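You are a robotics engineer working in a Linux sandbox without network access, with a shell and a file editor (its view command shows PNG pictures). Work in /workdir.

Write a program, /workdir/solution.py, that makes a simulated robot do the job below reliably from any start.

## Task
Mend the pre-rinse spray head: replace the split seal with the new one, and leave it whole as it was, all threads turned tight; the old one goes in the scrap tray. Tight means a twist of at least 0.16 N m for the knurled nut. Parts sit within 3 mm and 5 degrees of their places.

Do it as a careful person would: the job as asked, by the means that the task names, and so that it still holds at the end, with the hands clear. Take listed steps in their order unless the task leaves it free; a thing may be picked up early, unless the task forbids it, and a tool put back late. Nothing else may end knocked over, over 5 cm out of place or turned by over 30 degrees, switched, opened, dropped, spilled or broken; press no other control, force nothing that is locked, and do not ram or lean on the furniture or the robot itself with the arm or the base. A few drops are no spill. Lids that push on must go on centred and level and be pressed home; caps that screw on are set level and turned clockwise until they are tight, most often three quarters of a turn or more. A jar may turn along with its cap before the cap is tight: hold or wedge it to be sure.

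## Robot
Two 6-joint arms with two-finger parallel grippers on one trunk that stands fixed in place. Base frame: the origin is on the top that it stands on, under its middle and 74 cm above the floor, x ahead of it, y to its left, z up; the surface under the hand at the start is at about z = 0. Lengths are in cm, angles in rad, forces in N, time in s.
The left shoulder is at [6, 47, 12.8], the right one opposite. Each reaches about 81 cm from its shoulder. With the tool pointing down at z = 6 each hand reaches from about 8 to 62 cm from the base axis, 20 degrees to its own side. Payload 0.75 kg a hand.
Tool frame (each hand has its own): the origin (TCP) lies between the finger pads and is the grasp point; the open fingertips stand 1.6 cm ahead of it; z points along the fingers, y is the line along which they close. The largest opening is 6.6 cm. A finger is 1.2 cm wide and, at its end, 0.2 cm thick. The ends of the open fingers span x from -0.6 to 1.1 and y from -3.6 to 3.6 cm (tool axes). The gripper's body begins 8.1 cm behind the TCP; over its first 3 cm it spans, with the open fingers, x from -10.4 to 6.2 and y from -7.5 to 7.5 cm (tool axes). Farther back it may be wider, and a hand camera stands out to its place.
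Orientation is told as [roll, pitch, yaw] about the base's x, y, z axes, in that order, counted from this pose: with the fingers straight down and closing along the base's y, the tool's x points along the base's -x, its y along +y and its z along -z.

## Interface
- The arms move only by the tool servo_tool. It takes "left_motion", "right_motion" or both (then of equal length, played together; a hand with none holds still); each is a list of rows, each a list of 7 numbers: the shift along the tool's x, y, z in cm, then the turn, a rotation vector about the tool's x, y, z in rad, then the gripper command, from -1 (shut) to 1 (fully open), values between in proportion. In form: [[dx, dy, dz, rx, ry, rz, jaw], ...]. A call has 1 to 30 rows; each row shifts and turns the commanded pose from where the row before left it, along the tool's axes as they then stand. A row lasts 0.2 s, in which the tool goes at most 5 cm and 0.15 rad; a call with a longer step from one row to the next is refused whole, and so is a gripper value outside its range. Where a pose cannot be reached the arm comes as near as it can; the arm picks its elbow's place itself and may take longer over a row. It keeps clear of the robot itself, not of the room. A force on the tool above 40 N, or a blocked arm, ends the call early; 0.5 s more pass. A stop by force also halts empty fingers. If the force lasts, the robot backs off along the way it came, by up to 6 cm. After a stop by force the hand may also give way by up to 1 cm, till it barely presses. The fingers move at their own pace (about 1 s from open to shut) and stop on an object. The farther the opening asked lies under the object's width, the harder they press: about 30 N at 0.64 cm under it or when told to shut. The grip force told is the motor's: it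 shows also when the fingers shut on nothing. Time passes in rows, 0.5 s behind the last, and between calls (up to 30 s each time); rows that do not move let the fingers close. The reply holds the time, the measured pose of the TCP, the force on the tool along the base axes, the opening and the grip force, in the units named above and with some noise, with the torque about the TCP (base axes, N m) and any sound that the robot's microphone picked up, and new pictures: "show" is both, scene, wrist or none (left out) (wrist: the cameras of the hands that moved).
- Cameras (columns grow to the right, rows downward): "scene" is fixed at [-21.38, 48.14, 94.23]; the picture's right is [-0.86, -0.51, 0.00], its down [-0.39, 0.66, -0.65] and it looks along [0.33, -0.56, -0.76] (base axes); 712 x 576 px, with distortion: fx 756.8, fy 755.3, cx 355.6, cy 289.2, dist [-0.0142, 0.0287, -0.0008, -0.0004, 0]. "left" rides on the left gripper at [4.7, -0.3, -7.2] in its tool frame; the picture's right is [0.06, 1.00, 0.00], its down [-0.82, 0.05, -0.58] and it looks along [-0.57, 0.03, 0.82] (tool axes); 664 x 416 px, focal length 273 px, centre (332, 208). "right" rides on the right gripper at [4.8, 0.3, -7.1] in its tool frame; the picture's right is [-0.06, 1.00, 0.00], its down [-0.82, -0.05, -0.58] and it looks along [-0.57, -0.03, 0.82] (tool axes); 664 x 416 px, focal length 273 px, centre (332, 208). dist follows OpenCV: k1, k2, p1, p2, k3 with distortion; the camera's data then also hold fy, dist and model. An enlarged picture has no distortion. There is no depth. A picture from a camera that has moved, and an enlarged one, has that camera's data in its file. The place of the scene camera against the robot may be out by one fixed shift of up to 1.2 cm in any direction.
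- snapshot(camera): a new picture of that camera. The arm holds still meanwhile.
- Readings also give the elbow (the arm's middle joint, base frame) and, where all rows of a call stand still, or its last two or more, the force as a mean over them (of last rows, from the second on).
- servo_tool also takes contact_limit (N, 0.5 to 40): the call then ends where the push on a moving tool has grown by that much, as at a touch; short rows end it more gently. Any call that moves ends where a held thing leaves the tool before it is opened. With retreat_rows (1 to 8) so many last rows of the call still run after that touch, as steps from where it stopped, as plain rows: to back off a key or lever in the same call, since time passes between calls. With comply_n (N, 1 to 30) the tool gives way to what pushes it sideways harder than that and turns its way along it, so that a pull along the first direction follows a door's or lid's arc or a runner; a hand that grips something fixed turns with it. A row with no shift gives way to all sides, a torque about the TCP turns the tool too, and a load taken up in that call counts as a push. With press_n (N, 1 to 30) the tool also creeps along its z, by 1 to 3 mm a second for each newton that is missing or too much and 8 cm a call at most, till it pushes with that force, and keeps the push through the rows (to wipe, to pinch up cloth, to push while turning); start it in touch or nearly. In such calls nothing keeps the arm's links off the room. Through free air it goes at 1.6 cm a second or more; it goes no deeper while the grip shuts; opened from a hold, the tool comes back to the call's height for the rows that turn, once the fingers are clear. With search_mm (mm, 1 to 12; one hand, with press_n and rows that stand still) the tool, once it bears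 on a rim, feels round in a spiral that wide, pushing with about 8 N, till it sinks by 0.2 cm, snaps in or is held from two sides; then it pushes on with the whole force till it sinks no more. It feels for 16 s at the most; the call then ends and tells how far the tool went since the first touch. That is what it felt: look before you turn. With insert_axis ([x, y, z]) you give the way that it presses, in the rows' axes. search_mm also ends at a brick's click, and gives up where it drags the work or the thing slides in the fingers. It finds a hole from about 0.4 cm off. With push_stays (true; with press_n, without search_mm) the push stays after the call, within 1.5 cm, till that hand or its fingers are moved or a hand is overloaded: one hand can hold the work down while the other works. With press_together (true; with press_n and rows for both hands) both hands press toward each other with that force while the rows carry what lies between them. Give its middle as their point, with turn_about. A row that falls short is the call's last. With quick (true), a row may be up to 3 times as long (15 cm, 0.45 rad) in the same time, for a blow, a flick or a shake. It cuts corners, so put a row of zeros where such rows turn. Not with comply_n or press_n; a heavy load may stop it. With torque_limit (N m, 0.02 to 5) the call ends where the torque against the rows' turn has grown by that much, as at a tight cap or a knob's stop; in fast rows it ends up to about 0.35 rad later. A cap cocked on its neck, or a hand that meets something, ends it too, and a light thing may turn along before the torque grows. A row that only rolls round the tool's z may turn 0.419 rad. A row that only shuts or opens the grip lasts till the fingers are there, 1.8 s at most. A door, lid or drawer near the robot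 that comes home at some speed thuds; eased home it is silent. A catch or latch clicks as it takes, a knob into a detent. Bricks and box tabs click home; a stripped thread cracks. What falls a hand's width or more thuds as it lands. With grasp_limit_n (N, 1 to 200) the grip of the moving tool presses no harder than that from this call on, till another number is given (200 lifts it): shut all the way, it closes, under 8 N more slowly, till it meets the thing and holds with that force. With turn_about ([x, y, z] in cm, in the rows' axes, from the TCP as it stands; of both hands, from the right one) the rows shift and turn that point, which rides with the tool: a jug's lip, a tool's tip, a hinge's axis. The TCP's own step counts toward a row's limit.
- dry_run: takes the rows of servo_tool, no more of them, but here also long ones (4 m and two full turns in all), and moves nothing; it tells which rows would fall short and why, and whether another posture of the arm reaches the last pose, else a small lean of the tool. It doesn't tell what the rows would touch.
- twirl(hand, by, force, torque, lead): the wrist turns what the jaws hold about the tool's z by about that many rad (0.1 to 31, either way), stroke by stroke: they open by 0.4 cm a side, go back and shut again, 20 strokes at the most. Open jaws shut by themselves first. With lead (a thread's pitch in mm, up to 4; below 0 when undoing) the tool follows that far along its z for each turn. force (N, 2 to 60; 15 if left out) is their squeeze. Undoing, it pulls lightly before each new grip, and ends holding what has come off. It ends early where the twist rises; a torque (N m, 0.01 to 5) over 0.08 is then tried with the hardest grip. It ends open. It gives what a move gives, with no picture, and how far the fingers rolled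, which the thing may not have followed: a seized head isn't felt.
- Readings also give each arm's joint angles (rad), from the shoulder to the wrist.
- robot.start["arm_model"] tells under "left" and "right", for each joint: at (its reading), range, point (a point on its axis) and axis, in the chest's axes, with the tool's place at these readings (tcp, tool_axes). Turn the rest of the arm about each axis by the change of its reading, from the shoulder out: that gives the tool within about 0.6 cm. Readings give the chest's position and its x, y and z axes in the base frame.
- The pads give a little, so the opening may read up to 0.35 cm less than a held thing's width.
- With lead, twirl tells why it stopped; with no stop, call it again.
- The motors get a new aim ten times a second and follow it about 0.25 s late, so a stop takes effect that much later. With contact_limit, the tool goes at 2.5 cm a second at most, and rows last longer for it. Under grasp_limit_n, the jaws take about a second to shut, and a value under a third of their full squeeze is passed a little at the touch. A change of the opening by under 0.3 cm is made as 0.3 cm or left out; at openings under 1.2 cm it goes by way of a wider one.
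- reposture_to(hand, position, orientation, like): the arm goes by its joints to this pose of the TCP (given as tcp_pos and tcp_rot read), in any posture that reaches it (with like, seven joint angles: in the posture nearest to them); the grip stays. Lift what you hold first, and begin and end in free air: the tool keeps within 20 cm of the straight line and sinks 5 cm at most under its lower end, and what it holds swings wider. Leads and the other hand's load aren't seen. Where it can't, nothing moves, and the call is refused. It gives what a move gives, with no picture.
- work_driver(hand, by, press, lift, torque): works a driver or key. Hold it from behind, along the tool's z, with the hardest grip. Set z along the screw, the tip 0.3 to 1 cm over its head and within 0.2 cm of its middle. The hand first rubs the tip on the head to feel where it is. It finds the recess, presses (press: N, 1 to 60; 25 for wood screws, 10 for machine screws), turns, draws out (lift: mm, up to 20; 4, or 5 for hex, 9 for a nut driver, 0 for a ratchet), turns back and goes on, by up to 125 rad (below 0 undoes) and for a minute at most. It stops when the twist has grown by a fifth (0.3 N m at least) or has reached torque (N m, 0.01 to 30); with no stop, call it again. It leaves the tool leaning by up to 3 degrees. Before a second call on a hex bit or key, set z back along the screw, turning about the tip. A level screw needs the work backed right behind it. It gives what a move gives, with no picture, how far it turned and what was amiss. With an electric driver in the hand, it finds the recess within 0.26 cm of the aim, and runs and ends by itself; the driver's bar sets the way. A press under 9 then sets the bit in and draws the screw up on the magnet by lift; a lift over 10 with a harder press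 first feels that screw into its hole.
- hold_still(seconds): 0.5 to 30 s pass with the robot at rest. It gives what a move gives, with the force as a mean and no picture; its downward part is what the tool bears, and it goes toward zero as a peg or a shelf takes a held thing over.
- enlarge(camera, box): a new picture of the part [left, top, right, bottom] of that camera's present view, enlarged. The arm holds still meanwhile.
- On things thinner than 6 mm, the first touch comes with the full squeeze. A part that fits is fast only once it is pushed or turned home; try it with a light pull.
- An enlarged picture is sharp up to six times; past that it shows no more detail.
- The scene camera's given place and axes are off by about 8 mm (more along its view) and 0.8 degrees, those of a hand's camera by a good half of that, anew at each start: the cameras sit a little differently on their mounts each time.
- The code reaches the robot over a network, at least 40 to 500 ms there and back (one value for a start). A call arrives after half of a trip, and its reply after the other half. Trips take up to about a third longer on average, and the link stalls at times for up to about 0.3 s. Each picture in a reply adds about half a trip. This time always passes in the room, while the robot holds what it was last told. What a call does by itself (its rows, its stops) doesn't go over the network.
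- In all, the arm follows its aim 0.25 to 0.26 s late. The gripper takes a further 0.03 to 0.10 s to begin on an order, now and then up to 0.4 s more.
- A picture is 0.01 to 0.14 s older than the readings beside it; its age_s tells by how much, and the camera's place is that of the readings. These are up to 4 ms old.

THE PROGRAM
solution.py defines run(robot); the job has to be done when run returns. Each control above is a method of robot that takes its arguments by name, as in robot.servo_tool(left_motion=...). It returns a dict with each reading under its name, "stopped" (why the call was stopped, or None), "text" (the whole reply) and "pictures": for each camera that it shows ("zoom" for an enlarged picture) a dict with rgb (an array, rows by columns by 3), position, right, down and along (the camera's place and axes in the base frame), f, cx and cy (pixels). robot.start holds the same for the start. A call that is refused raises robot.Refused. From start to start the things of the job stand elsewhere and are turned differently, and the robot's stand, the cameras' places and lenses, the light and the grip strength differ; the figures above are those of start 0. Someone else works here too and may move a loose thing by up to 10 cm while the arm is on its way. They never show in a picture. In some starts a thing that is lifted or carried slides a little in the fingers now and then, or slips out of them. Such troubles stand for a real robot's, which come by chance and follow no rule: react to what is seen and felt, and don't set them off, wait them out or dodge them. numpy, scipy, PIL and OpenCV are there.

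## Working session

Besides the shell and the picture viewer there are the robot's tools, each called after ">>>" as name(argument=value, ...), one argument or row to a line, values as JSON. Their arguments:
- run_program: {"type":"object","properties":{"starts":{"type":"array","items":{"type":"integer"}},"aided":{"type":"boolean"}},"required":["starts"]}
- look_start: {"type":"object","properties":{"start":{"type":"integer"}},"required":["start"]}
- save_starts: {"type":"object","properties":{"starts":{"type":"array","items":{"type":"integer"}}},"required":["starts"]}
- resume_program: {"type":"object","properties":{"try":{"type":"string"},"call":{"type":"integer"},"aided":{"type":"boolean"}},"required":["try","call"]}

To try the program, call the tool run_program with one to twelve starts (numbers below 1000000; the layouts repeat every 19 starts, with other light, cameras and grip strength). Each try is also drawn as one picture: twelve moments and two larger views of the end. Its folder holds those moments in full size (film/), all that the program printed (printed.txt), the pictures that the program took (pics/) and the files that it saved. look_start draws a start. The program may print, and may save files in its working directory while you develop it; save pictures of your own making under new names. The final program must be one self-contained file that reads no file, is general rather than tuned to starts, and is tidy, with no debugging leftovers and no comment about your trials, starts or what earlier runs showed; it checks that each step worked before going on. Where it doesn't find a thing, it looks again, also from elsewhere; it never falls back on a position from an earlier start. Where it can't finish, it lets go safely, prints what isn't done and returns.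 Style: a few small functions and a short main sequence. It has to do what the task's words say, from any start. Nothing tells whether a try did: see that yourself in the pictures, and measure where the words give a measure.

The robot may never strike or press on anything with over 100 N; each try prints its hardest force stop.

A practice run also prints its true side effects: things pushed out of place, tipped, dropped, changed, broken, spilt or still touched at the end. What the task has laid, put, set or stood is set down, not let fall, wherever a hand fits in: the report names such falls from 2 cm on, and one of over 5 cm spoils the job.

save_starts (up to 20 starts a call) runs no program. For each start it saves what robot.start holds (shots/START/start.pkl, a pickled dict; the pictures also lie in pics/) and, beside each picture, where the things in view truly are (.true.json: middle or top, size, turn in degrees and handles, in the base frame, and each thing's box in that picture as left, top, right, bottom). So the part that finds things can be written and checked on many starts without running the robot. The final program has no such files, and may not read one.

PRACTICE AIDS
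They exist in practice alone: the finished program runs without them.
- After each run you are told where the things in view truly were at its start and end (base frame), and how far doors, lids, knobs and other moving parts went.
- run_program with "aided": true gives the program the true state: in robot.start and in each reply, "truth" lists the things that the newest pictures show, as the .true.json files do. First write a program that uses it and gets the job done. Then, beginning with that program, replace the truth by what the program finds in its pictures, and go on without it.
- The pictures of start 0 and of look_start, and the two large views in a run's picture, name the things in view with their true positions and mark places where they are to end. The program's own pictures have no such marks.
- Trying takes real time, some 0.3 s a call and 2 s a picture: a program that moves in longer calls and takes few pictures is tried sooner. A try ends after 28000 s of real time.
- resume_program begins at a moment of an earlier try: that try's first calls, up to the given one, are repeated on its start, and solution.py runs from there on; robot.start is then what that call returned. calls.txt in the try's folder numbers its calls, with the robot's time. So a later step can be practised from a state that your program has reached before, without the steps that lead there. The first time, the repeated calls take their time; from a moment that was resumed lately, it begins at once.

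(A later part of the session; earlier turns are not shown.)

```bash
cd /workdir; wc -l src/*.py; cat src/a_geometry.py; cat dev/mk; cat dev/ed.py
```

```text
  337 src/a_geometry.py
  153 src/b_pictures.py
  230 src/c_arm.py
  451 src/d_bench.py
  116 src/z_debug.py
 1287 total
"""Mend the pre-rinse spray head: strip it, swap the seal and build it up again.

Lengths are in cm and angles in rad. Poses are 4 x 4 matrices in the base frame.
"""
import re
from contextlib import suppress

import cv2
import numpy as np
from numpy.linalg import inv, norm
from scipy.ndimage import map_coordinates
from scipy.spatial.transform import Rotation

UP = np.array([0.0, 0.0, 1.0])
DOWN = np.diag([-1.0, 1.0, -1.0])
TIP = 1.6                # fingertips ahead of the TCP
PAD = 0.3                # middle of a fingertip along the tool's x
FOREHAND = 20.2          # wrist to TCP
LIMB = 30.3              # upper arm and forearm
REACH = 58.8             # shoulder to wrist, with some bend left in the elbow
TRAVEL = 16.0            # TCP height at which a held part clears the spray head
SLACK = np.array([0.0017, 0.013, 0.003, 0, 0, 0])    # half the dead band of each joint
PLAY = np.array([0.05, 0.02, 0.02, 0.05, 0.05, 0.05, 1, 1, 0.3])    # how far each joint and the base may be misread
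MIDDLE = np.array([22.0, 0.0, 0.0])                  # of the bench within reach
WIDE = (30, 24, 16, 10, 6, 4, 3, 3)                  # pixels searched in the rounds of a fit from a rough guess
CELL = 0.1                                           # grid of the first guesses
BLUR = 0.15                                          # pixels by which all edges may seem to lie out or in
STUD_TOP = 10.2
LEAN = 0.68              # of the hand at the most, to right a part that has tumbled
ASKEW = 0.22             # tilt in the fingers beyond which a part is laid down and taken anew
STROKE = 2.6             # turn of the wrist in one stroke
TWIST = 0.24             # N m on the nut, over and above the wrist's own friction


class Retry(Exception):
    """A step went amiss and can be begun afresh."""


class GiveUp(Exception):
    """The job can't be finished."""


# ---------------------------------------------------------------- geometry
def frame(position=(0, 0, 0), axes=np.eye(3)):
    pose = np.eye(4)
    pose[:3, :3], pose[:3, 3] = axes, position
    return pose


def turn(vector):
    return Rotation.from_rotvec(vector).as_matrix()


def level(place, z, yaw=0.0):
    return frame((place[0], place[1], z), turn(UP * yaw))


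def heading(pose):
    return np.arctan2(-pose[0, 1], pose[1, 1])


def apply(pose, points):
    return np.asarray(points) @ pose[:3, :3].T + pose[:3, 3]


def tilt_of(pose):
    return np.arccos(np.clip(pose[2, 2], -1, 1))


def slant(held):
    """The lean that the hand needs to have a part upright, from the part's pose in the tool frame."""
    return np.arctan2(held[0, 2], -held[2, 2])


def gap(start, end):
    """The shift and the turn, in base axes, that lead from one pose to another."""
    return np.r_[end[:3, 3] - start[:3, 3], Rotation.from_matrix(end[:3, :3] @ start[:3, :3].T).as_rotvec()]


def shifted(pose, step):
    step = np.r_[step, 0, 0, 0]
    return frame(pose[:3, 3] + step[:3], turn(step[3:6]) @ pose[:3, :3])


def apart(one, other):
    return norm(one[:2, 3] - other[:2, 3])


def square(middle, half, cell):
    steps = np.arange(-half, half + cell / 2, cell)
    return np.stack(np.meshgrid(steps, steps, 0), axis=-1)[:, :, 0] + middle


def hover(place, z=TRAVEL, yaw=0.0, lean=0.0):
    return level(place, z, yaw) @ frame(axes=DOWN @ turn([0, lean, 0]))


def backed(tool, height):
    """The tool drawn back along its own axis to this height."""
    return tool @ frame((0, 0, (height - tool[2, 3]) / tool[2, 2]))


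# ---------------------------------------------------------------- shapes
# An edge is a row of nine numbers: a point, the tangent there and the way out of the thing.
def line(start, end, outward, count):
    start, end = np.array(start, float), np.array(end, float)
    return np.hstack([np.linspace(start, end, count), np.tile(end - start, (count, 1)), np.tile(outward, (count, 1))])


def circle(radius, z, count=48):
    angle = np.arange(count) * 2 * np.pi / count
    radial = np.c_[np.cos(angle), np.sin(angle), 0 * angle]
    return np.hstack([radial * radius + UP * z, np.cross(UP, radial), radial])


def hole(radius, z, count):
    return circle(radius, z, count) * np.repeat([1, 1, -1], 3)


def barrel(eye, radius, low, high, count=48, sides=0):
    """The silhouette of a cylinder round the z axis."""
    rim = circle(radius, 0, count)
    facing = rim[:, 6:] @ eye > radius
    rim[:, 2] = np.where(facing == (eye[2] > (low + high) / 2), low, high)
    edges, distance = [rim], norm(eye[:2])
    for sign in (-1, 1) if sides and distance > radius else ():
        angle = np.arctan2(eye[1], eye[0]) + sign * np.arccos(radius / distance)
        radial = np.array([np.cos(angle), np.sin(angle), 0])
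        edges.append(line(radial * radius + UP * low, radial * radius + UP * high, radial, sides + 2)[1:-1])
    return np.vstack(edges)


def slab(eye, half_x, half_y, low, high, corner):
    """The silhouette of a flat box, short of its corners."""
    edges = []
    for normal in np.array([(1, 0, 0), (-1, 0, 0), (0, 1, 0), (0, -1, 0)]):
        half, length = (half_x, half_y - corner) if normal[0] else (half_y, half_x - corner)
        middle = normal * half + UP * (low if eye @ normal > half else high)
        along = np.cross(UP, normal) * length
        edges.append(line(middle - along, middle + along, normal, int(4 * length)))
    return np.vstack(edges)


def beside(eye, edges, radius, low, high):
    """The edges whose line of sight misses a cylinder round the z axis."""
    rays = edges[:, :3] + np.linspace(-0.3, 1, 130)[:, None, None] * (eye - edges[:, :3])
    return edges[~((norm(rays[..., :2], axis=2) < radius) & (rays[..., 2] > low) & (rays[..., 2] < high)).any(axis=0)]


def placed(pose, edges):
    return (edges.reshape(-1, 3, 3) @ pose[:3, :3].T).reshape(-1, 9) + np.r_[pose[:3, 3], np.zeros(6)]


def finger_outline(width):
    near, far = np.array([0.792, width / 2, TIP]), np.array([-0.173, width / 2, TIP])
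    inner, outer = np.array([-0.353, 0.1, -1]), np.array([0.208, 0.417, -1])
    back = near + [0, 0.2, 0]
    one = np.vstack([line(far + [0.15, 0, 0], near - [0.15, 0, 0], (0, -1, 0), 8),
                     line(far + 0.2 * inner, far + 3 * inner, (-1, -1, 0), 14),
                     line(back + 0.2 * outer, back + 2.2 * outer, (1, 0, 0), 12)])
    return [("dark", np.vstack([one, one * np.tile([1, -1, 1], 3)]))]


def patch(back, x_from, x_to, y_from, y_to, cell=1.2):
    """Points of the tool frame on a cross-section this far behind the fingertips."""
    xs, ys = (np.linspace(a, b, 2 + int((b - a) / cell)) for a, b in ((x_from, x_to), (y_from, y_to)))
    return np.array([(x, y, TIP - back) for x in xs for y in ys])


def finger_points(width):
    cuts = ((0, -0.2, 0.8, 0.2), (1, -0.55, 1, 0.65), (2, -0.9, 1.25, 1.05), (3, -1.25, 1.45, 1.5),
            (4, -1.7, 1.7, 1.9), (5, -2.2, 2.1, 2.3), (6, -3, 2.6, 2.7), (7, -3.7, 3.2, 2.8))
    return np.vstack([patch(back, a, b, width / 2 + back / 10, width / 2 + thick) for back, a, b, thick in cuts])


def hand_points(width):
    """The fingers, the way that they sweep as they shut, the gripper's body, the camera and the wrist."""
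    half = np.vstack([finger_points(width), patch(0.5, PAD, PAD, 0, width / 2, 0.4), patch(8.5, -3.7, 3.7, 0, 7.6),
                      patch(8.3, 4, 6.2, 0, 1.6), patch(10, -10.4, -3.7, 0, 2.5),
                      patch(15, -5, 5, 0, 5, 2.5), patch(21, -5, 5, 0, 5, 2.5)])
    return np.vstack([half, half * [1, -1, 1]])


def crowding(points, blocks, margin):
    """How far sets of points come within a margin of blocks (pose, half length, half width, rounding, height)."""
    total = 0.0
    for pose, half_x, half_y, rounding, height in blocks:
        local = apply(inv(pose), points)
        past = np.abs(local[..., :2]) - (half_x, half_y)
        aside = norm(np.maximum(past, 0), axis=-1) + np.minimum(past.max(axis=-1), 0) - rounding
        least = np.maximum(aside, local[..., 2] - height).min(axis=-1)
        total = total + np.maximum(margin - least, 0) ** 2 / margin + 5 * (least < 0)
    return total


# ---------------------------------------------------------------- things
class Part:
    """A round part, with its origin in the middle of its underside."""
    stances = [np.eye(4)]    # the turns of it that look different when it stands upright
    tumbles = ()             # tilts and headings at which it can also come to rest
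    soft = False
    plain = 0.6              # share of its outline that has to show
    reaches = (5, 4, 3, 2, 2)    # pixels searched in the rounds of a fit
    play = 0.0               # how far above its seat it may stand on the stud
    waist = 0.5              # share of its height at which the fingers bear

    def __init__(self, name, colour, radius, bore, height, seat, entry, grip):
        self.name, self.colour, self.radius, self.bore, self.height = name, colour, radius, bore, height
        self.seat, self.entry = seat, entry    # height of the underside when fitted, and where the fit begins
        self.grip = grip                       # height of the fingertips on it
        self.hold(0)
        self.pose, self.squash, self.moved, self.fallen = None, 1.0, False, False
        self.misses, self.tries = [], []       # its poses where it wasn't seen; its and the tool's in approaches that failed
        self.rests = self.stances + [self.resting(level((0, 0), 0, yaw) @ frame(axes=turn([0, tilt, 0])), np.zeros(3))
                                     for tilt, yaw in self.tumbles]

    def hold(self, side):
        """Have the fingers take it across its middle (0), or by its wall on one side (-1 or 1)."""
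        width = self.radius - self.bore if side else 2 * self.radius
        self.aside, self.opening = side * (self.radius + self.bore) / 2, min(width + 1.6, 6.6)
        self.least, self.most = 0.35 * width if self.soft else width - 0.5, width + (0.2 if side else 0.3)    # opening that holds it

    def hull(self):
        return np.vstack([circle(self.radius, z, 16)[:, :3] for z in (0, self.height)]) * (1, self.squash, 1)

    def resting(self, pose, place):
        """The pose, shifted so that the part lies on a place."""
        hull = apply(pose, self.hull())
        return shifted(pose, place - np.r_[hull[:, :2].mean(axis=0), hull[:, 2].min()])

    def middle(self):
        return apply(self.pose, UP * self.waist * self.height)

    def foot(self):
        return np.r_[self.middle()[:2], apply(self.pose, self.hull())[:, 2].min()]

    def top(self):
        return apply(self.pose, self.hull())[:, 2].max()

    def grasp(self, yaw, lean=0.0):
        """The tool's pose that has the fingertips on both sides of the part, or of its wall."""
        across = np.cross(self.pose[:3, 2], (np.cos(yaw), np.sin(yaw), 0)) * np.sign(self.pose[2, 2])
        point = self.middle() + self.aside * across / (norm(across) + 1e-9)
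        z = max(point[2] + self.grip - self.waist * self.height, self.foot()[2] + 0.33)
        return hover(point, z, yaw, lean) @ frame((0.6 * np.sin(lean) - PAD, 0, -TIP))

    def mouth(self, eye):
        """The near rim of the bore, at the end that faces the eye."""
        rim = hole(self.bore, self.height * (eye[2] > self.height / 2), 16 + 8 * int(2 * self.bore))
        return rim[(rim[:, 6:] @ eye <= 0) & (abs(eye[2]) > 0.5 * norm(eye))]

    def blocks(self):
        return [(level(self.middle(), 0), 0, 0, self.radius, self.top())]


class Seal(Part):
    """A rubber ring; it is flattened along its y while the fingers hold it."""
    soft = True
    flank = 0.2              # its foot doesn't stand out from its shadow
    tumbles = [(0.6, yaw) for yaw in np.arange(8) * np.pi / 4]

    def outline(self, eye):
        edges = np.vstack([barrel(eye, self.radius, self.flank, self.height, sides=int(2 * self.height) - 1), self.mouth(eye)])
        return [(self.colour, edges * np.tile([1, self.squash, 1], 3))]


class Bumper(Seal):
    flank = 0.0
    tumbles = [(np.pi / 2, yaw) for yaw in np.arange(8) * np.pi / 8]


class Nut(Part):
    """A knurled drum on a narrower collar. Seen end on, the drum's flank only mirrors what is near."""
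    tumbles = [(np.pi, 0)] + [(tilt, yaw) for tilt in (1.15, np.pi / 2) for yaw in np.arange(16) * np.pi / 8]
    play, waist, collar = 0.7, 0.72, 0.9

    def outline(self, eye):
        low, high, sides = self.collar, self.height, 5
        if abs(eye[2]) > 1.2 * norm(eye[:2]):
            low, high, sides = (high, high, 0) if eye[2] > 0 else (low, low, 0)
        drum = beside(eye, barrel(eye, self.radius, low, high, 48, sides), self.collar, 0, self.collar)
        collar = beside(eye, barrel(eye, self.collar, 0, self.collar, 32, sides), self.radius, self.collar - 0.1, self.height)
        upturned = [("any", circle(self.collar, 0))] * bool(-eye[2] > norm(eye[:2]))
        return [(self.colour, np.vstack([drum, collar, self.mouth(eye)]))] + upturned


class Face(Part):
    """The chrome disc mirrors whatever is near. It is known by its spray holes, from afar by its bore and rim."""
    stances = [level((0, 0), 0, yaw) for yaw in np.arange(12) * np.pi / 36]

    def outline(self, eye):
        if norm(eye) > 18:
            return [(self.colour, circle(self.bore - 0.05, self.height, 16)), ("any", circle(self.radius, self.height, 32))]
        holes = np.vstack([circle(1.70, self.height, 18), circle(1.35, self.height, 12)]) * np.repeat([1, 0, 0], 3)
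        return [(self.colour, (holes[:, None] + circle(0.1, 0, 4)).reshape(-1, 9))]


class Tray:
    name, colour, height, floor, plain, reaches = "scrap tray", "orange", 2.5, 0.4, 0.7, WIDE
    stances = rests = [level((0, 0), 0, yaw) for yaw in np.arange(-8, 8) * np.pi / 16]
    pose, misses, tries = None, [], []

    def outline(self, eye):
        return [(self.colour, slab(eye, 6.5, 5.0, 1.2, self.height, 1.2))]

    def foot(self):
        return self.pose[:3, 3]

    def blocks(self):
        ends = [(self.pose @ frame((x, 0, 0)), 0, 4.7, 0.3, self.height) for x in (-6.2, 6.2)]
        sides = [(self.pose @ frame((0, y, 0)), 6.2, 0, 0.3, self.height) for y in (-4.7, 4.7)]
        return [(self.pose, 6.5, 5.0, 0, self.floor)] + ends + sides


class Head:
    """The spray head in its vice: origin on the bench under the stud, handle along x."""
    name, colour, height = "spray head", "dark", 0.638
    handle = frame((0, 0, 2.638), turn([0, np.pi / 2, 0]))
    stances = [np.eye(4)]
    pose, misses = None, []

    def outline(self, eye):
        plate = slab(eye, 4.5, 7.0, 0, self.height, 0.4)
        plate = plate[(plate[:, 0] < 0) | (np.abs(plate[:, 1]) > 2.2)]
        bolts = [hole(0.53, 1.07, 12) + np.r_[x, y, np.zeros(7)] for x in (-3.2, 3.2) for y in (-5.8, 5.8)]
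        grip = placed(self.handle, barrel(apply(inv(self.handle), eye), 1.385, 5.21, 14.84, 16, 16))
        return [(colour, beside(eye, edges, 3.1, 5.5, 9.6))
                for colour, edges in (("dark", np.vstack([plate, *bolts])), ("blue", grip[np.abs(grip[:, 7]) > 0.5]))]

    def blocks(self):
        """The plate, the jaws, the body, the stud, the handle, its lever, and in steps what leans on the wall beyond it."""
        along = self.pose @ frame((8.5, 0, 0))
        beyond = [(self.pose @ frame((x + 15, 0, 0)), 15, 60, 0, height) for x, height in ((22, 4), (26, 12), (31, 27))]
        return [(self.pose, 4.5, 7, 0, 0.8), (self.pose, 2.2, 3.1, 0, 5), (self.pose, 0, 0, 2.9, 9.4),
                (self.pose, 0, 0, 0.5, STUD_TOP), (along, 6.5, 0, 1.4, 4), (along, 6.5, 0, 0.6, 7.2)] + beyond


#!/bin/bash
cd /workdir; cat src/a_geometry.py src/b_pictures.py src/c_arm.py src/d_bench.py > solution.py
[ "$1" = final ] || cat src/z_debug.py >> solution.py
[ -n "$1" ] && [ "$1" != final ] && cat "$1" >> solution.py
python3 -c "import ast;ast.parse(open('/workdir/solution.py').read())"; wc -l solution.py
def sub(p,*pairs):
    p='/workdir/src/'+p+'.py';s=open(p).read()
    for a,b in pairs:
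        assert s.count(a)==1,(p,a,s.count(a))
        s=s.replace(a,b)
    open(p,'w').write(s)
def cut(p,start,end,new):
    p='/workdir/src/'+p+'.py';s=open(p).read()
    a=s.index(start);b=s.index(end,a+1) if end else len(s)
    open(p,'w').write(s[:a]+new+s[b:])
```

```bash
cd /workdir; cat src/b_pictures.py
```

```text
# ---------------------------------------------------------------- pictures
def outward(points, along, out):
    """Unit normals of a flat outline, given a step along it and a step out of it from each point."""
    normal = (along - points)[:, ::-1] * [1, -1]
    return normal * np.sign(((out - points) * normal).sum(axis=1, keepdims=True)) / (norm(normal, axis=1, keepdims=True) + 1e-12)


class Picture:
    def __init__(self, data):
        self.rgb = cv2.GaussianBlur(data["rgb"].astype(np.float32), (0, 0), 0.7)
        red, green, blue = cv2.split(self.rgb)
        warmth = np.log((red + 8) ** 2 / (green + 8) / (blue + 8))
        self.maps = {"dark": -np.log(self.rgb.max(axis=2) + 8), "blue": (blue - red) / 110,
                     "brass": (0.87 * green - blue) / 90, "red": (red - green) / 160, "orange": (red - blue) / 250,
                     "umber": -np.abs(warmth - np.median(warmth) - 0.45)}
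        self.maps["any"] = self.maps["dark"]    # for edges that may be darker on either side
        self.focal = np.array([data["f"], data.get("fy", data["f"])])
        self.centre = np.array([data["cx"], data["cy"]]) - 0.5
        axes = Rotation.from_matrix(np.c_[data["right"], data["down"], data["along"]]).as_matrix()
        self.pose = frame(data["position"], axes)
        self.free = np.zeros(red.shape, np.uint8)
        self.free[4:-4, 4:-4] = 1

    def project(self, points):
        local = apply(inv(self.pose), points)
        return local[..., :2] / np.maximum(local[..., 2:], 0.1) * self.focal + self.centre

    @staticmethod
    def read(layer, pixels, order=1):
        return map_coordinates(layer, [pixels[..., 1], pixels[..., 0]], order=order, mode="nearest")

    def blank(self, points, margin=3):
        """Leave the hull of these points out of all later searches."""
        hull = cv2.convexHull(np.clip(self.project(points), -5000, 5000).astype(np.int32))
        cv2.fillConvexPoly(self.free, hull, 0)
        cv2.polylines(self.free, [hull], True, 0, 2 * margin)

    def bare(self, points, around):
        """Which points show plain bench, judged by the bench around a place."""
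        usual, seen = (np.log(np.stack([self.read(layer, pixels) for layer in cv2.split(self.rgb)], axis=-1) + 8)
                       for pixels in (self.project(square(around, 20, 1)), self.project(points)))
        inside = self.read(self.free, self.project(square(around, 20, 1)), 0) > 0
        change = seen - np.median(usual[inside], axis=0)
        return (np.ptp(change, axis=-1) < 0.2) & (np.abs(change.mean(axis=-1)) < 0.4)

    def trace(self, pose, edges):
        """Pixels and outward unit normals of a shape's edges."""
        pixels, along, out = (self.project(apply(pose, edges[:, :3] + step))
                              for step in (0, 0.002 * edges[:, 3:6], 0.01 * edges[:, 6:]))
        return pixels, outward(pixels, along, out)

    def find_edges(self, colour, pixels, normal, reach):
        """How far along each normal the colour ends, and whether it plainly does."""
        steps = np.arange(-reach - 1, reach + 1.1, 0.5)
        scan = pixels[:, None] + steps[:, None] * normal[:, None]
        across = normal[:, None, ::-1] * [1, -1]
        profile = np.mean([self.read(self.maps[colour], scan + side * across) for side in (-1.5, 0, 1.5)], axis=0)
        drop, steps = profile[:, :-4] - profile[:, 4:], steps[2:-2]
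        drop = np.abs(drop) if colour == "any" else drop * (colour in ("dark", "umber") or profile[:, :-4] > 0)
        drop *= self.read(self.free, scan[:, 2:-2], 0)
        best = np.argmax(drop * np.exp(-0.5 * (steps / reach) ** 2), axis=1).clip(1, len(steps) - 2)
        before, peak, after = (drop[np.arange(len(best)), best + k] for k in (-1, 0, 1))
        fine = np.clip(0.25 * (before - after) / np.minimum(before - 2 * peak + after, -1e-6), -0.5, 0.5)
        return steps[best] + fine, peak > 0.06

    def fit(self, outline, guess, spread, reaches=(10, 6, 4, 3, 3)):
        """Lay an outline on the picture; spread tells how far (xy, z, tilt, yaw) may be off the guess.

        Gives the pose and the share of the outline that was found there.
        """
        pose, weight = guess, np.repeat([*spread, BLUR], [2, 1, 2, 1, 1]) ** -2.0
        for reach in reaches:
            sets = [(colour, edges, *self.trace(pose, edges))
                    for colour, edges in outline(apply(inv(pose), self.pose[:3, 3])) if len(edges)]
            edges, pixels, normal = (np.vstack([each[k] for each in sets]) for k in (1, 2, 3))
            offset, plain = map(np.concatenate, zip(*(self.find_edges(c, p, n, reach) for c, _, p, n in sets)))
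            visible = self.read(self.free, pixels, 0) > 0
            slope = np.array([((self.project(apply(shifted(pose, step), edges[:, :3])) - pixels) * normal).sum(axis=1)
                              for step in 1e-4 * np.eye(6)]).T / 1e-4
            slope = np.c_[slope, np.ones(len(slope))]
            step, prior = np.zeros(7), np.r_[gap(pose, guess), 0]
            for scale in np.geomspace(reach, max(0.4, reach / 8), 6):
                trust = (plain & visible) / (1 + ((offset - slope @ step) / scale) ** 2) / max(0.7, scale) ** 2
                step = np.linalg.solve(slope.T @ (trust[:, None] * slope) + np.diag(weight),
                                       slope.T @ (trust * offset) + weight * prior)
            pose = shifted(pose, step)
        found = plain & visible & (np.abs(offset - slope @ step) < 1.2)
        return pose, found.sum() / max(visible.sum(), 0.4 * len(found))

    def guesses(self, thing, around, half, stances=None, count=4):
        """The likeliest poses, with scores, of a thing that stands on the plane of a pose, within a square."""
        grid = square(UP * thing.height, half + 8, CELL)
        pixels = self.project(apply(around, grid))
        sharp, soft = (cv2.GaussianBlur(self.read(self.maps[thing.colour], pixels), (0, 0), size) for size in (1, 4))
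        rise_y, rise_x = np.gradient(sharp - soft)    # without the soft edges of shadows
        weight = self.read(self.free, pixels, 0) / (np.hypot(rise_x, rise_y) + 0.03)
        found = []
        for stance in stances or thing.stances:
            stencil = self.stencil(thing, around, stance)
            score = -sum(cv2.filter2D(rise * weight, -1, stencil[..., k].copy(), borderType=cv2.BORDER_CONSTANT)
                         for k, rise in enumerate((rise_x, rise_y)))
            score[np.abs(grid[..., :2]).max(axis=2) > half] = 0
            for _ in range(count):
                best = np.unravel_index(score.argmax(), score.shape)
                found.append((score[best], around @ level(grid[best], 0) @ stance))
                cv2.circle(score, (int(best[1]), int(best[0])), int(min(1.5, half / 2) / CELL), 0, -1)
        return sorted((each for each in found if each[0] > 0), key=lambda each: -each[0])

    def stencil(self, thing, around, stance):
        """The thing's outline as it falls on the plane of its top: a kernel of outward directions."""
        eye = apply(inv(around), self.pose[:3, 3])
        edges = placed(stance, thing.outline(apply(inv(stance), eye))[0][1])
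        flat, along, out = ((point - eye) * (eye[2] - thing.height) / (eye[2] - point[:, 2:]) + eye
                            for point in (edges[:, :3], edges[:, :3] + 0.002 * edges[:, 3:6], edges[:, :3] + 0.01 * edges[:, 6:]))
        cells = np.round(flat[:, :2] / CELL).astype(int)
        size = np.abs(cells).max()
        kernel = np.zeros((2 * size + 1, 2 * size + 1, 2))
        np.add.at(kernel, (cells[:, 1] + size, cells[:, 0] + size), outward(flat[:, :2], along[:, :2], out[:, :2]))
        return kernel / len(edges)

    def choose(self, thing, guesses, spread):
        """Fit the best few guesses of each kind and place; gives the pose that shows most plainly, or None.

        For each guess, spread tells how far its height and tilt may be off.
        """
        tried, fits = [], []
        for score, guess in guesses:
            if len(tried) < 14 and sum(apart(guess, other) < 2.5 and abs(guess[2, 2] - other[2, 2]) < 0.3 for other in tried) < 3:
                tried.append(guess)
                pose, match = self.fit(thing.outline, guess, (0.5, *spread(guess), 0.2), thing.reaches)
                size = sum(len(edges) for _, edges in thing.outline(apply(inv(pose), self.pose[:3, 3])))
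                fits += [(score * size * match ** 4 / np.exp(2 * (pose - guess)[2, 3] ** 2), pose)] * bool(match > thing.plain)
        return max(fits, key=lambda each: each[0], default=(0, None))[1]

    def find(self, thing, around, half, rise, tilt):
        """The pose of a thing that stands near a pose, or None."""
        return self.choose(thing, self.guesses(thing, around, half), lambda guess: (rise, tilt))

    def find_head(self, head, ring, middle, half):
        """The pose of the whole spray head, known by its bumper ring with the blue handle beside it, or None."""
        best, pose, layer = 0.08, None, self.maps["blue"] * self.free
        for score, guess in self.guesses(ring, level(middle, ring.seat), half, count=6):
            for yaw in np.arange(-np.pi, np.pi, 0.05):
                trial = level(guess[:3, 3], 0, yaw)
                blue = np.clip([self.read(layer, self.project(apply(trial, [(x, y, 3) for x in range(7, 15)])))
                                for y in (-1, -0.5, 0.5, 1, -3, 3)], 0, 1)
                merit = score * (blue[:4].mean() - blue[4:].mean())
                if merit > best:
                    best, pose = merit, trial
        seen, match = (None, 0) if pose is None else self.fit(head.outline, pose, (1, 0.1, 0.005, 0.06))
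        return level(pose[:3, 3], 0, heading(seen)) if match > 0.3 else None
```

```bash
cd /workdir; cat src/c_arm.py
```

```text
# ---------------------------------------------------------------- arms
class Arm:
    """One arm. Its true pose follows from the reading and from joint offsets that are measured in pictures."""

    def __init__(self, robot, side, sounds):
        self.robot, self.side, self.sounds = robot, side, sounds
        self.model = robot.start["arm_model"][side]
        self.shoulder = np.add(robot.start["chest position"], self.model["point"][1])
        self.rest = hover(self.shoulder + (22, 0, 0), 28)
        self.offsets, self.slack = np.zeros(9), np.zeros(6)
        self.jaw, self.load, self.held = 1.0, None, None
        self.note(robot.start)
        self.aim = self.read
        self.mount = inv(self.read) @ Picture(robot.start["pictures"][side]).pose

    @property
    def pose(self):
        return shifted(self.read, self.slope @ self.offsets)

    def note(self, reply):
        self.reply, self.width = reply, reply[self.side + "_grip_width"]
        axes = Rotation.from_euler("xyz", reply[self.side + "_tcp_rot"]).as_matrix() @ DOWN
        self.read = frame(reply[self.side + "_tcp_pos"], axes)
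        self.slope = np.c_[self.jacobian(), np.eye(6, 3)]
        self.sounds += re.findall("snap|pop", str(reply.get("heard")))

    def stretch(self, pose):
        return norm(apply(pose, (0, 0, -FOREHAND)) - self.shoulder)

    def toward(self, pose):
        """The pose, drawn in toward the shoulder as far as it is out of reach."""
        inward = (self.shoulder - pose[:3, 3]) * (1, 1, 0)
        while self.stretch(pose) > REACH:
            pose = shifted(pose, inward / 200)
        return pose

    def reaches(self, pose, spare=0.0):
        """Whether the elbow and the three joints of the wrist all stay well within their ranges."""
        x, y, z = apply(pose, (0, 0, -FOREHAND)) - self.shoulder
        stretch = norm([x, y, z])
        if stretch > REACH - spare or np.hypot(x, y) < 16:
            return False
        pitch = np.pi / 2 - np.arctan2(z, np.hypot(x, y)) + np.arccos(stretch / (2 * LIMB))
        wrist = turn([0, -pitch, 0]) @ turn(-UP * np.arctan2(y, x)) @ pose[:3, :3]
        return 0.3 < np.arccos(wrist[2, 2]) < 2.05 and wrist[0, 2] > 0 and abs(np.arctan2(wrist[2, 1], -wrist[2, 0])) < 2.8

    def jacobian(self):
        link, joints = np.eye(4), []
        for axis, point, rest, angle in zip(self.model["axis"], self.model["point"], self.model["at"],
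                                            self.reply[self.side + "_joint angles"]):
            if any(axis):
                joints.append((link[:3, :3] @ axis, apply(link, point)))
                link = link @ frame(point, turn(np.multiply(axis, angle - rest))) @ frame(np.negative(point))
        tcp = apply(link, self.model["tcp"])
        return np.array([np.r_[np.cross(axis, tcp - point), axis] for axis, point in joints]).T

    def servo(self, rows, **options):
        """Play rows, and keep track of what the fingers hold."""
        self.note(self.robot.servo_tool(**{self.side + "_motion": np.array(rows, float).tolist()}, **options))
        stopped = self.reply["stopped"]
        if stopped or norm(gap(self.aim, self.read)[3:]) > 0.12:    # a move that falls short leaves the command there too
            self.aim = self.read
        if stopped and self.load:
            self.note(self.robot.hold_still(seconds=1))
        if self.load:
            self.load.pose = self.pose @ self.held
            if self.width < self.load.least:
                lost, self.load = self.load, None
                lost.fallen = True
                raise Retry(f"the {lost.name} slipped out of the fingers")
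        if stopped and not options.keys() & {"torque_limit", "press_n"} and "left the tool" not in stopped:
            raise Retry(stopped)

    def send(self, step=(0, 0, 0, 0, 0, 0), pace=3.0, **options):
        """Shift and turn the commanded pose by a step given in base axes."""
        step, before, rows = np.array(step, float), self.read, []
        count = int(np.ceil(max(norm(step[:3]) / pace, norm(step[3:]) / 0.12, 1e-6)))
        for row in range(count):
            axes = self.aim[:3, :3].T
            rows.append([*(axes @ step[:3] / count), *(axes @ step[3:] / count), self.jaw])
            self.aim = shifted(self.aim, step / count)
            if len(rows) == 30 or row == count - 1:
                self.servo(rows, **options)
                rows = []
        asked, moved = np.linalg.solve(self.slope[:, :6], np.c_[step, gap(before, self.read)]).T
        self.slack = np.clip(self.slack + asked - moved, -SLACK, SLACK)
        self.slack = np.where((np.abs(moved) > 0.003) & (asked * moved > 0), np.sign(moved) * SLACK, self.slack)

    def move(self, target, wrist=True, **options):
        """One move toward a true pose, with the dead band of each joint taken up."""
        jacobian, wanted = self.slope[:, :6], gap(self.pose, target)
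        joints = np.linalg.solve(jacobian, wanted)
        if not wrist:
            joints = np.r_[np.linalg.solve(jacobian[:3, :3], wanted[:3]), 0, 0, 0]
        effect = np.abs(joints) * norm(jacobian[:3], axis=0)
        take_up = (np.sign(joints) * SLACK - self.slack) * np.clip(effect / [0.03, 0.1, 0.03, 1, 1, 1] - 1, 0, 1)
        self.send((wanted if wrist else jacobian @ joints) + jacobian @ take_up, **options)

    def settle(self, target, within=0.06, height=0.2, lean=0.02, tries=10):
        """Trim the pose till it is on the target; the sticky wrist joints are left out of the last trims."""
        for _ in range(tries):
            miss = np.abs(gap(self.pose, target))
            if norm(miss[:2]) < within and miss[2] < height and miss[3:].max() < lean:
                return
            self.move(target, wrist=miss[3:].max() > lean or miss[:3].max() > 0.8)

    def rise(self, height=TRAVEL):
        if self.jaw == -1 and not self.load:    # the fingers may have shut on something fixed
            self.open_to(self.width + 1.6)
        try:
            if self.pose[2, 3] < height - 0.7:
                self.move(shifted(self.pose, UP * (height - self.pose[2, 3])), pace=2)
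        except Retry:    # what holds the hand down is let go
            self.open_to(self.width + 1.6)
            raise

    def travel(self, target):
        """Go up, across and down to a pose."""
        miss = gap(self.pose, target)
        if norm(miss[:2]) > 1.5 or norm(miss[3:]) > 0.2:
            self.rise()
            if norm(miss[3:]) > 2:    # the shorter way round may lead past the wrist's stop
                self.move(hover(self.pose[:3, 3], self.pose[2, 3]))
            self.move(shifted(target, UP * max(TRAVEL - target[2, 3], 0)))
        self.settle(target, 0.4, 0.5, 0.04, 3)

    def park(self):
        if not self.load:
            self.open_to(6.6)
        self.rise(20)
        self.travel(self.rest)

    def creep(self, target, beyond=0.0, step=0.25):
        """Step down or up to the target, or that far beyond it, unless something holds the hand; tells if it did."""
        if apart(self.pose, target) > 1:
            raise Retry("the hand can't get to its place")
        way, lag, moving = np.sign(target[2, 3] - self.pose[2, 3]), 0.0, False
        while (left := way * (target[2, 3] - self.pose[2, 3]) + beyond) > 0.08:
            asked, before = min(step, max(left, 0.15)), self.pose[2, 3]
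            self.move(shifted(target, UP * (before + way * asked - target[2, 3])), wrist=False)
            moved = way * (self.pose[2, 3] - before)
            moving |= moved > 0.1
            lag = 0.0 if moved > 0.5 * asked else lag + asked - moved
            push = self.reply[self.side + "_force"][2]
            if lag > (2.4 * step if moving and self.load else 1.7) or (push < -22 if way > 0 else push > 14):
                self.send([0, 0, -way * max(lag, 0.6), 0, 0, 0])
                return True
        return False

    def press(self, force, **options):
        self.servo([[0, 0, 0, 0, 0, 0, self.jaw]] * 8, press_n=force, **options)
        self.aim = self.read

    def roll(self, angle, pace=0.3, **options):
        """Turn the tool about its own axis, clockwise from above if positive; tells how far it got."""
        count, before = int(np.ceil(abs(angle) / pace)), self.read
        self.aim = self.aim @ frame(axes=turn(UP * angle))
        self.servo([[0, 0, 0, 0, 0, angle / count, self.jaw]] * count, **options)
        return gap(before, self.read)[3:] @ before[:3, 2]

    def twist(self):
        return -self.read[:3, 2] @ self.reply[self.side + "_wrist_torque"]

    def open_to(self, width):
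        self.load = None
        jaw = float(np.clip(width / 3.3 - 1, -1, 1))
        if jaw != self.jaw:
            self.jaw = jaw
            self.servo([[0, 0, 0, 0, 0, 0, jaw]] * 2)

    def shut_on(self, part, least):
        self.open_to(0)
        if not least < (width := self.width) < part.most:
            self.open_to(part.opening)
            raise Retry(f"the fingers shut to {width:.1f} cm, not on the {part.name}")

    def look(self, fingers=False):
        """A picture of the hand's camera at its true pose, by default without the fingers and what they hold."""
        self.send(show="wrist")
        picture = Picture(self.reply["pictures"][self.side])
        picture.pose = self.pose @ self.mount
        for side in () if fingers else (-1, 1):
            finger = finger_points(self.width) * (1, side, 1)
            picture.blank(apply(self.pose, finger[finger[:, 2] > -5]))
        if self.load:
            self.measure_load(picture)
        return picture

    def calibrate(self):
        """Find how the camera sits on the hand from the fingers in its picture."""
        picture = self.look(fingers=True)
        picture.pose = self.mount
        tool, match = picture.fit(lambda eye: finger_outline(self.width), np.eye(4), (0.5, 0.5, 0.004, 0.008), WIDE)
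        if match > 0.7:
            self.mount = inv(tool) @ self.mount
        return match > 0.7

    def correct(self, change):
        """Take it that the tool truly stands at change @ pose, and share the difference out among the joints."""
        miss = gap(self.read, change @ self.pose) - self.slope @ self.offsets
        self.offsets = self.offsets + PLAY * (np.linalg.pinv(self.slope * PLAY) @ miss)

    def take(self, part, fitted):
        """Shut the fingers, which square the part up between them. Rubber keeps its shape while it is fitted."""
        self.shut_on(part, 2 * part.radius - 0.5 if fitted else part.least)
        middle = apply(inv(self.pose), part.middle()) * (1, 0, 1) - (0, part.aside, 0)
        axes = turn([0, -slant(inv(self.pose) @ part.pose), 0]) @ DOWN
        self.held = frame(middle, axes) @ frame(-UP * part.waist * part.height)
        self.load, part.moved, part.fallen, part.misses, part.tries = part, True, False, [], []

    def laying_at(self, place, yaw):
        """The tool's pose that has the held part lie on a place, as upright as the hand's lean allows."""
        tool = hover(place, 0, yaw, np.clip(slant(self.held), -LEAN, LEAN))
        return self.load.resting(tool @ self.held, place) @ inv(self.held)

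    def carrying_to(self, place):
        """The tool's pose that has the held part at a level place, with the hand facing the same way."""
        return place @ level((0, 0), 0, heading(frame(axes=DOWN) @ self.held)) @ inv(self.held)

    def measure_load(self, picture):
        """See how the part sits in the fingers, and leave it out of the picture."""
        if self.load.soft and not self.load.aside:
            self.load.squash = min(self.width / (2 * self.load.radius) + 0.015, 1)
        seen = picture.find(self.load, self.pose @ self.held, 0.8, 0.3, 0.08) if abs(slant(self.held)) < LEAN else None
        if seen is not None:
            self.held = inv(self.pose) @ seen
        picture.blank(apply(self.pose @ self.held, self.load.hull()), 4)
        self.load.squash = 1
```

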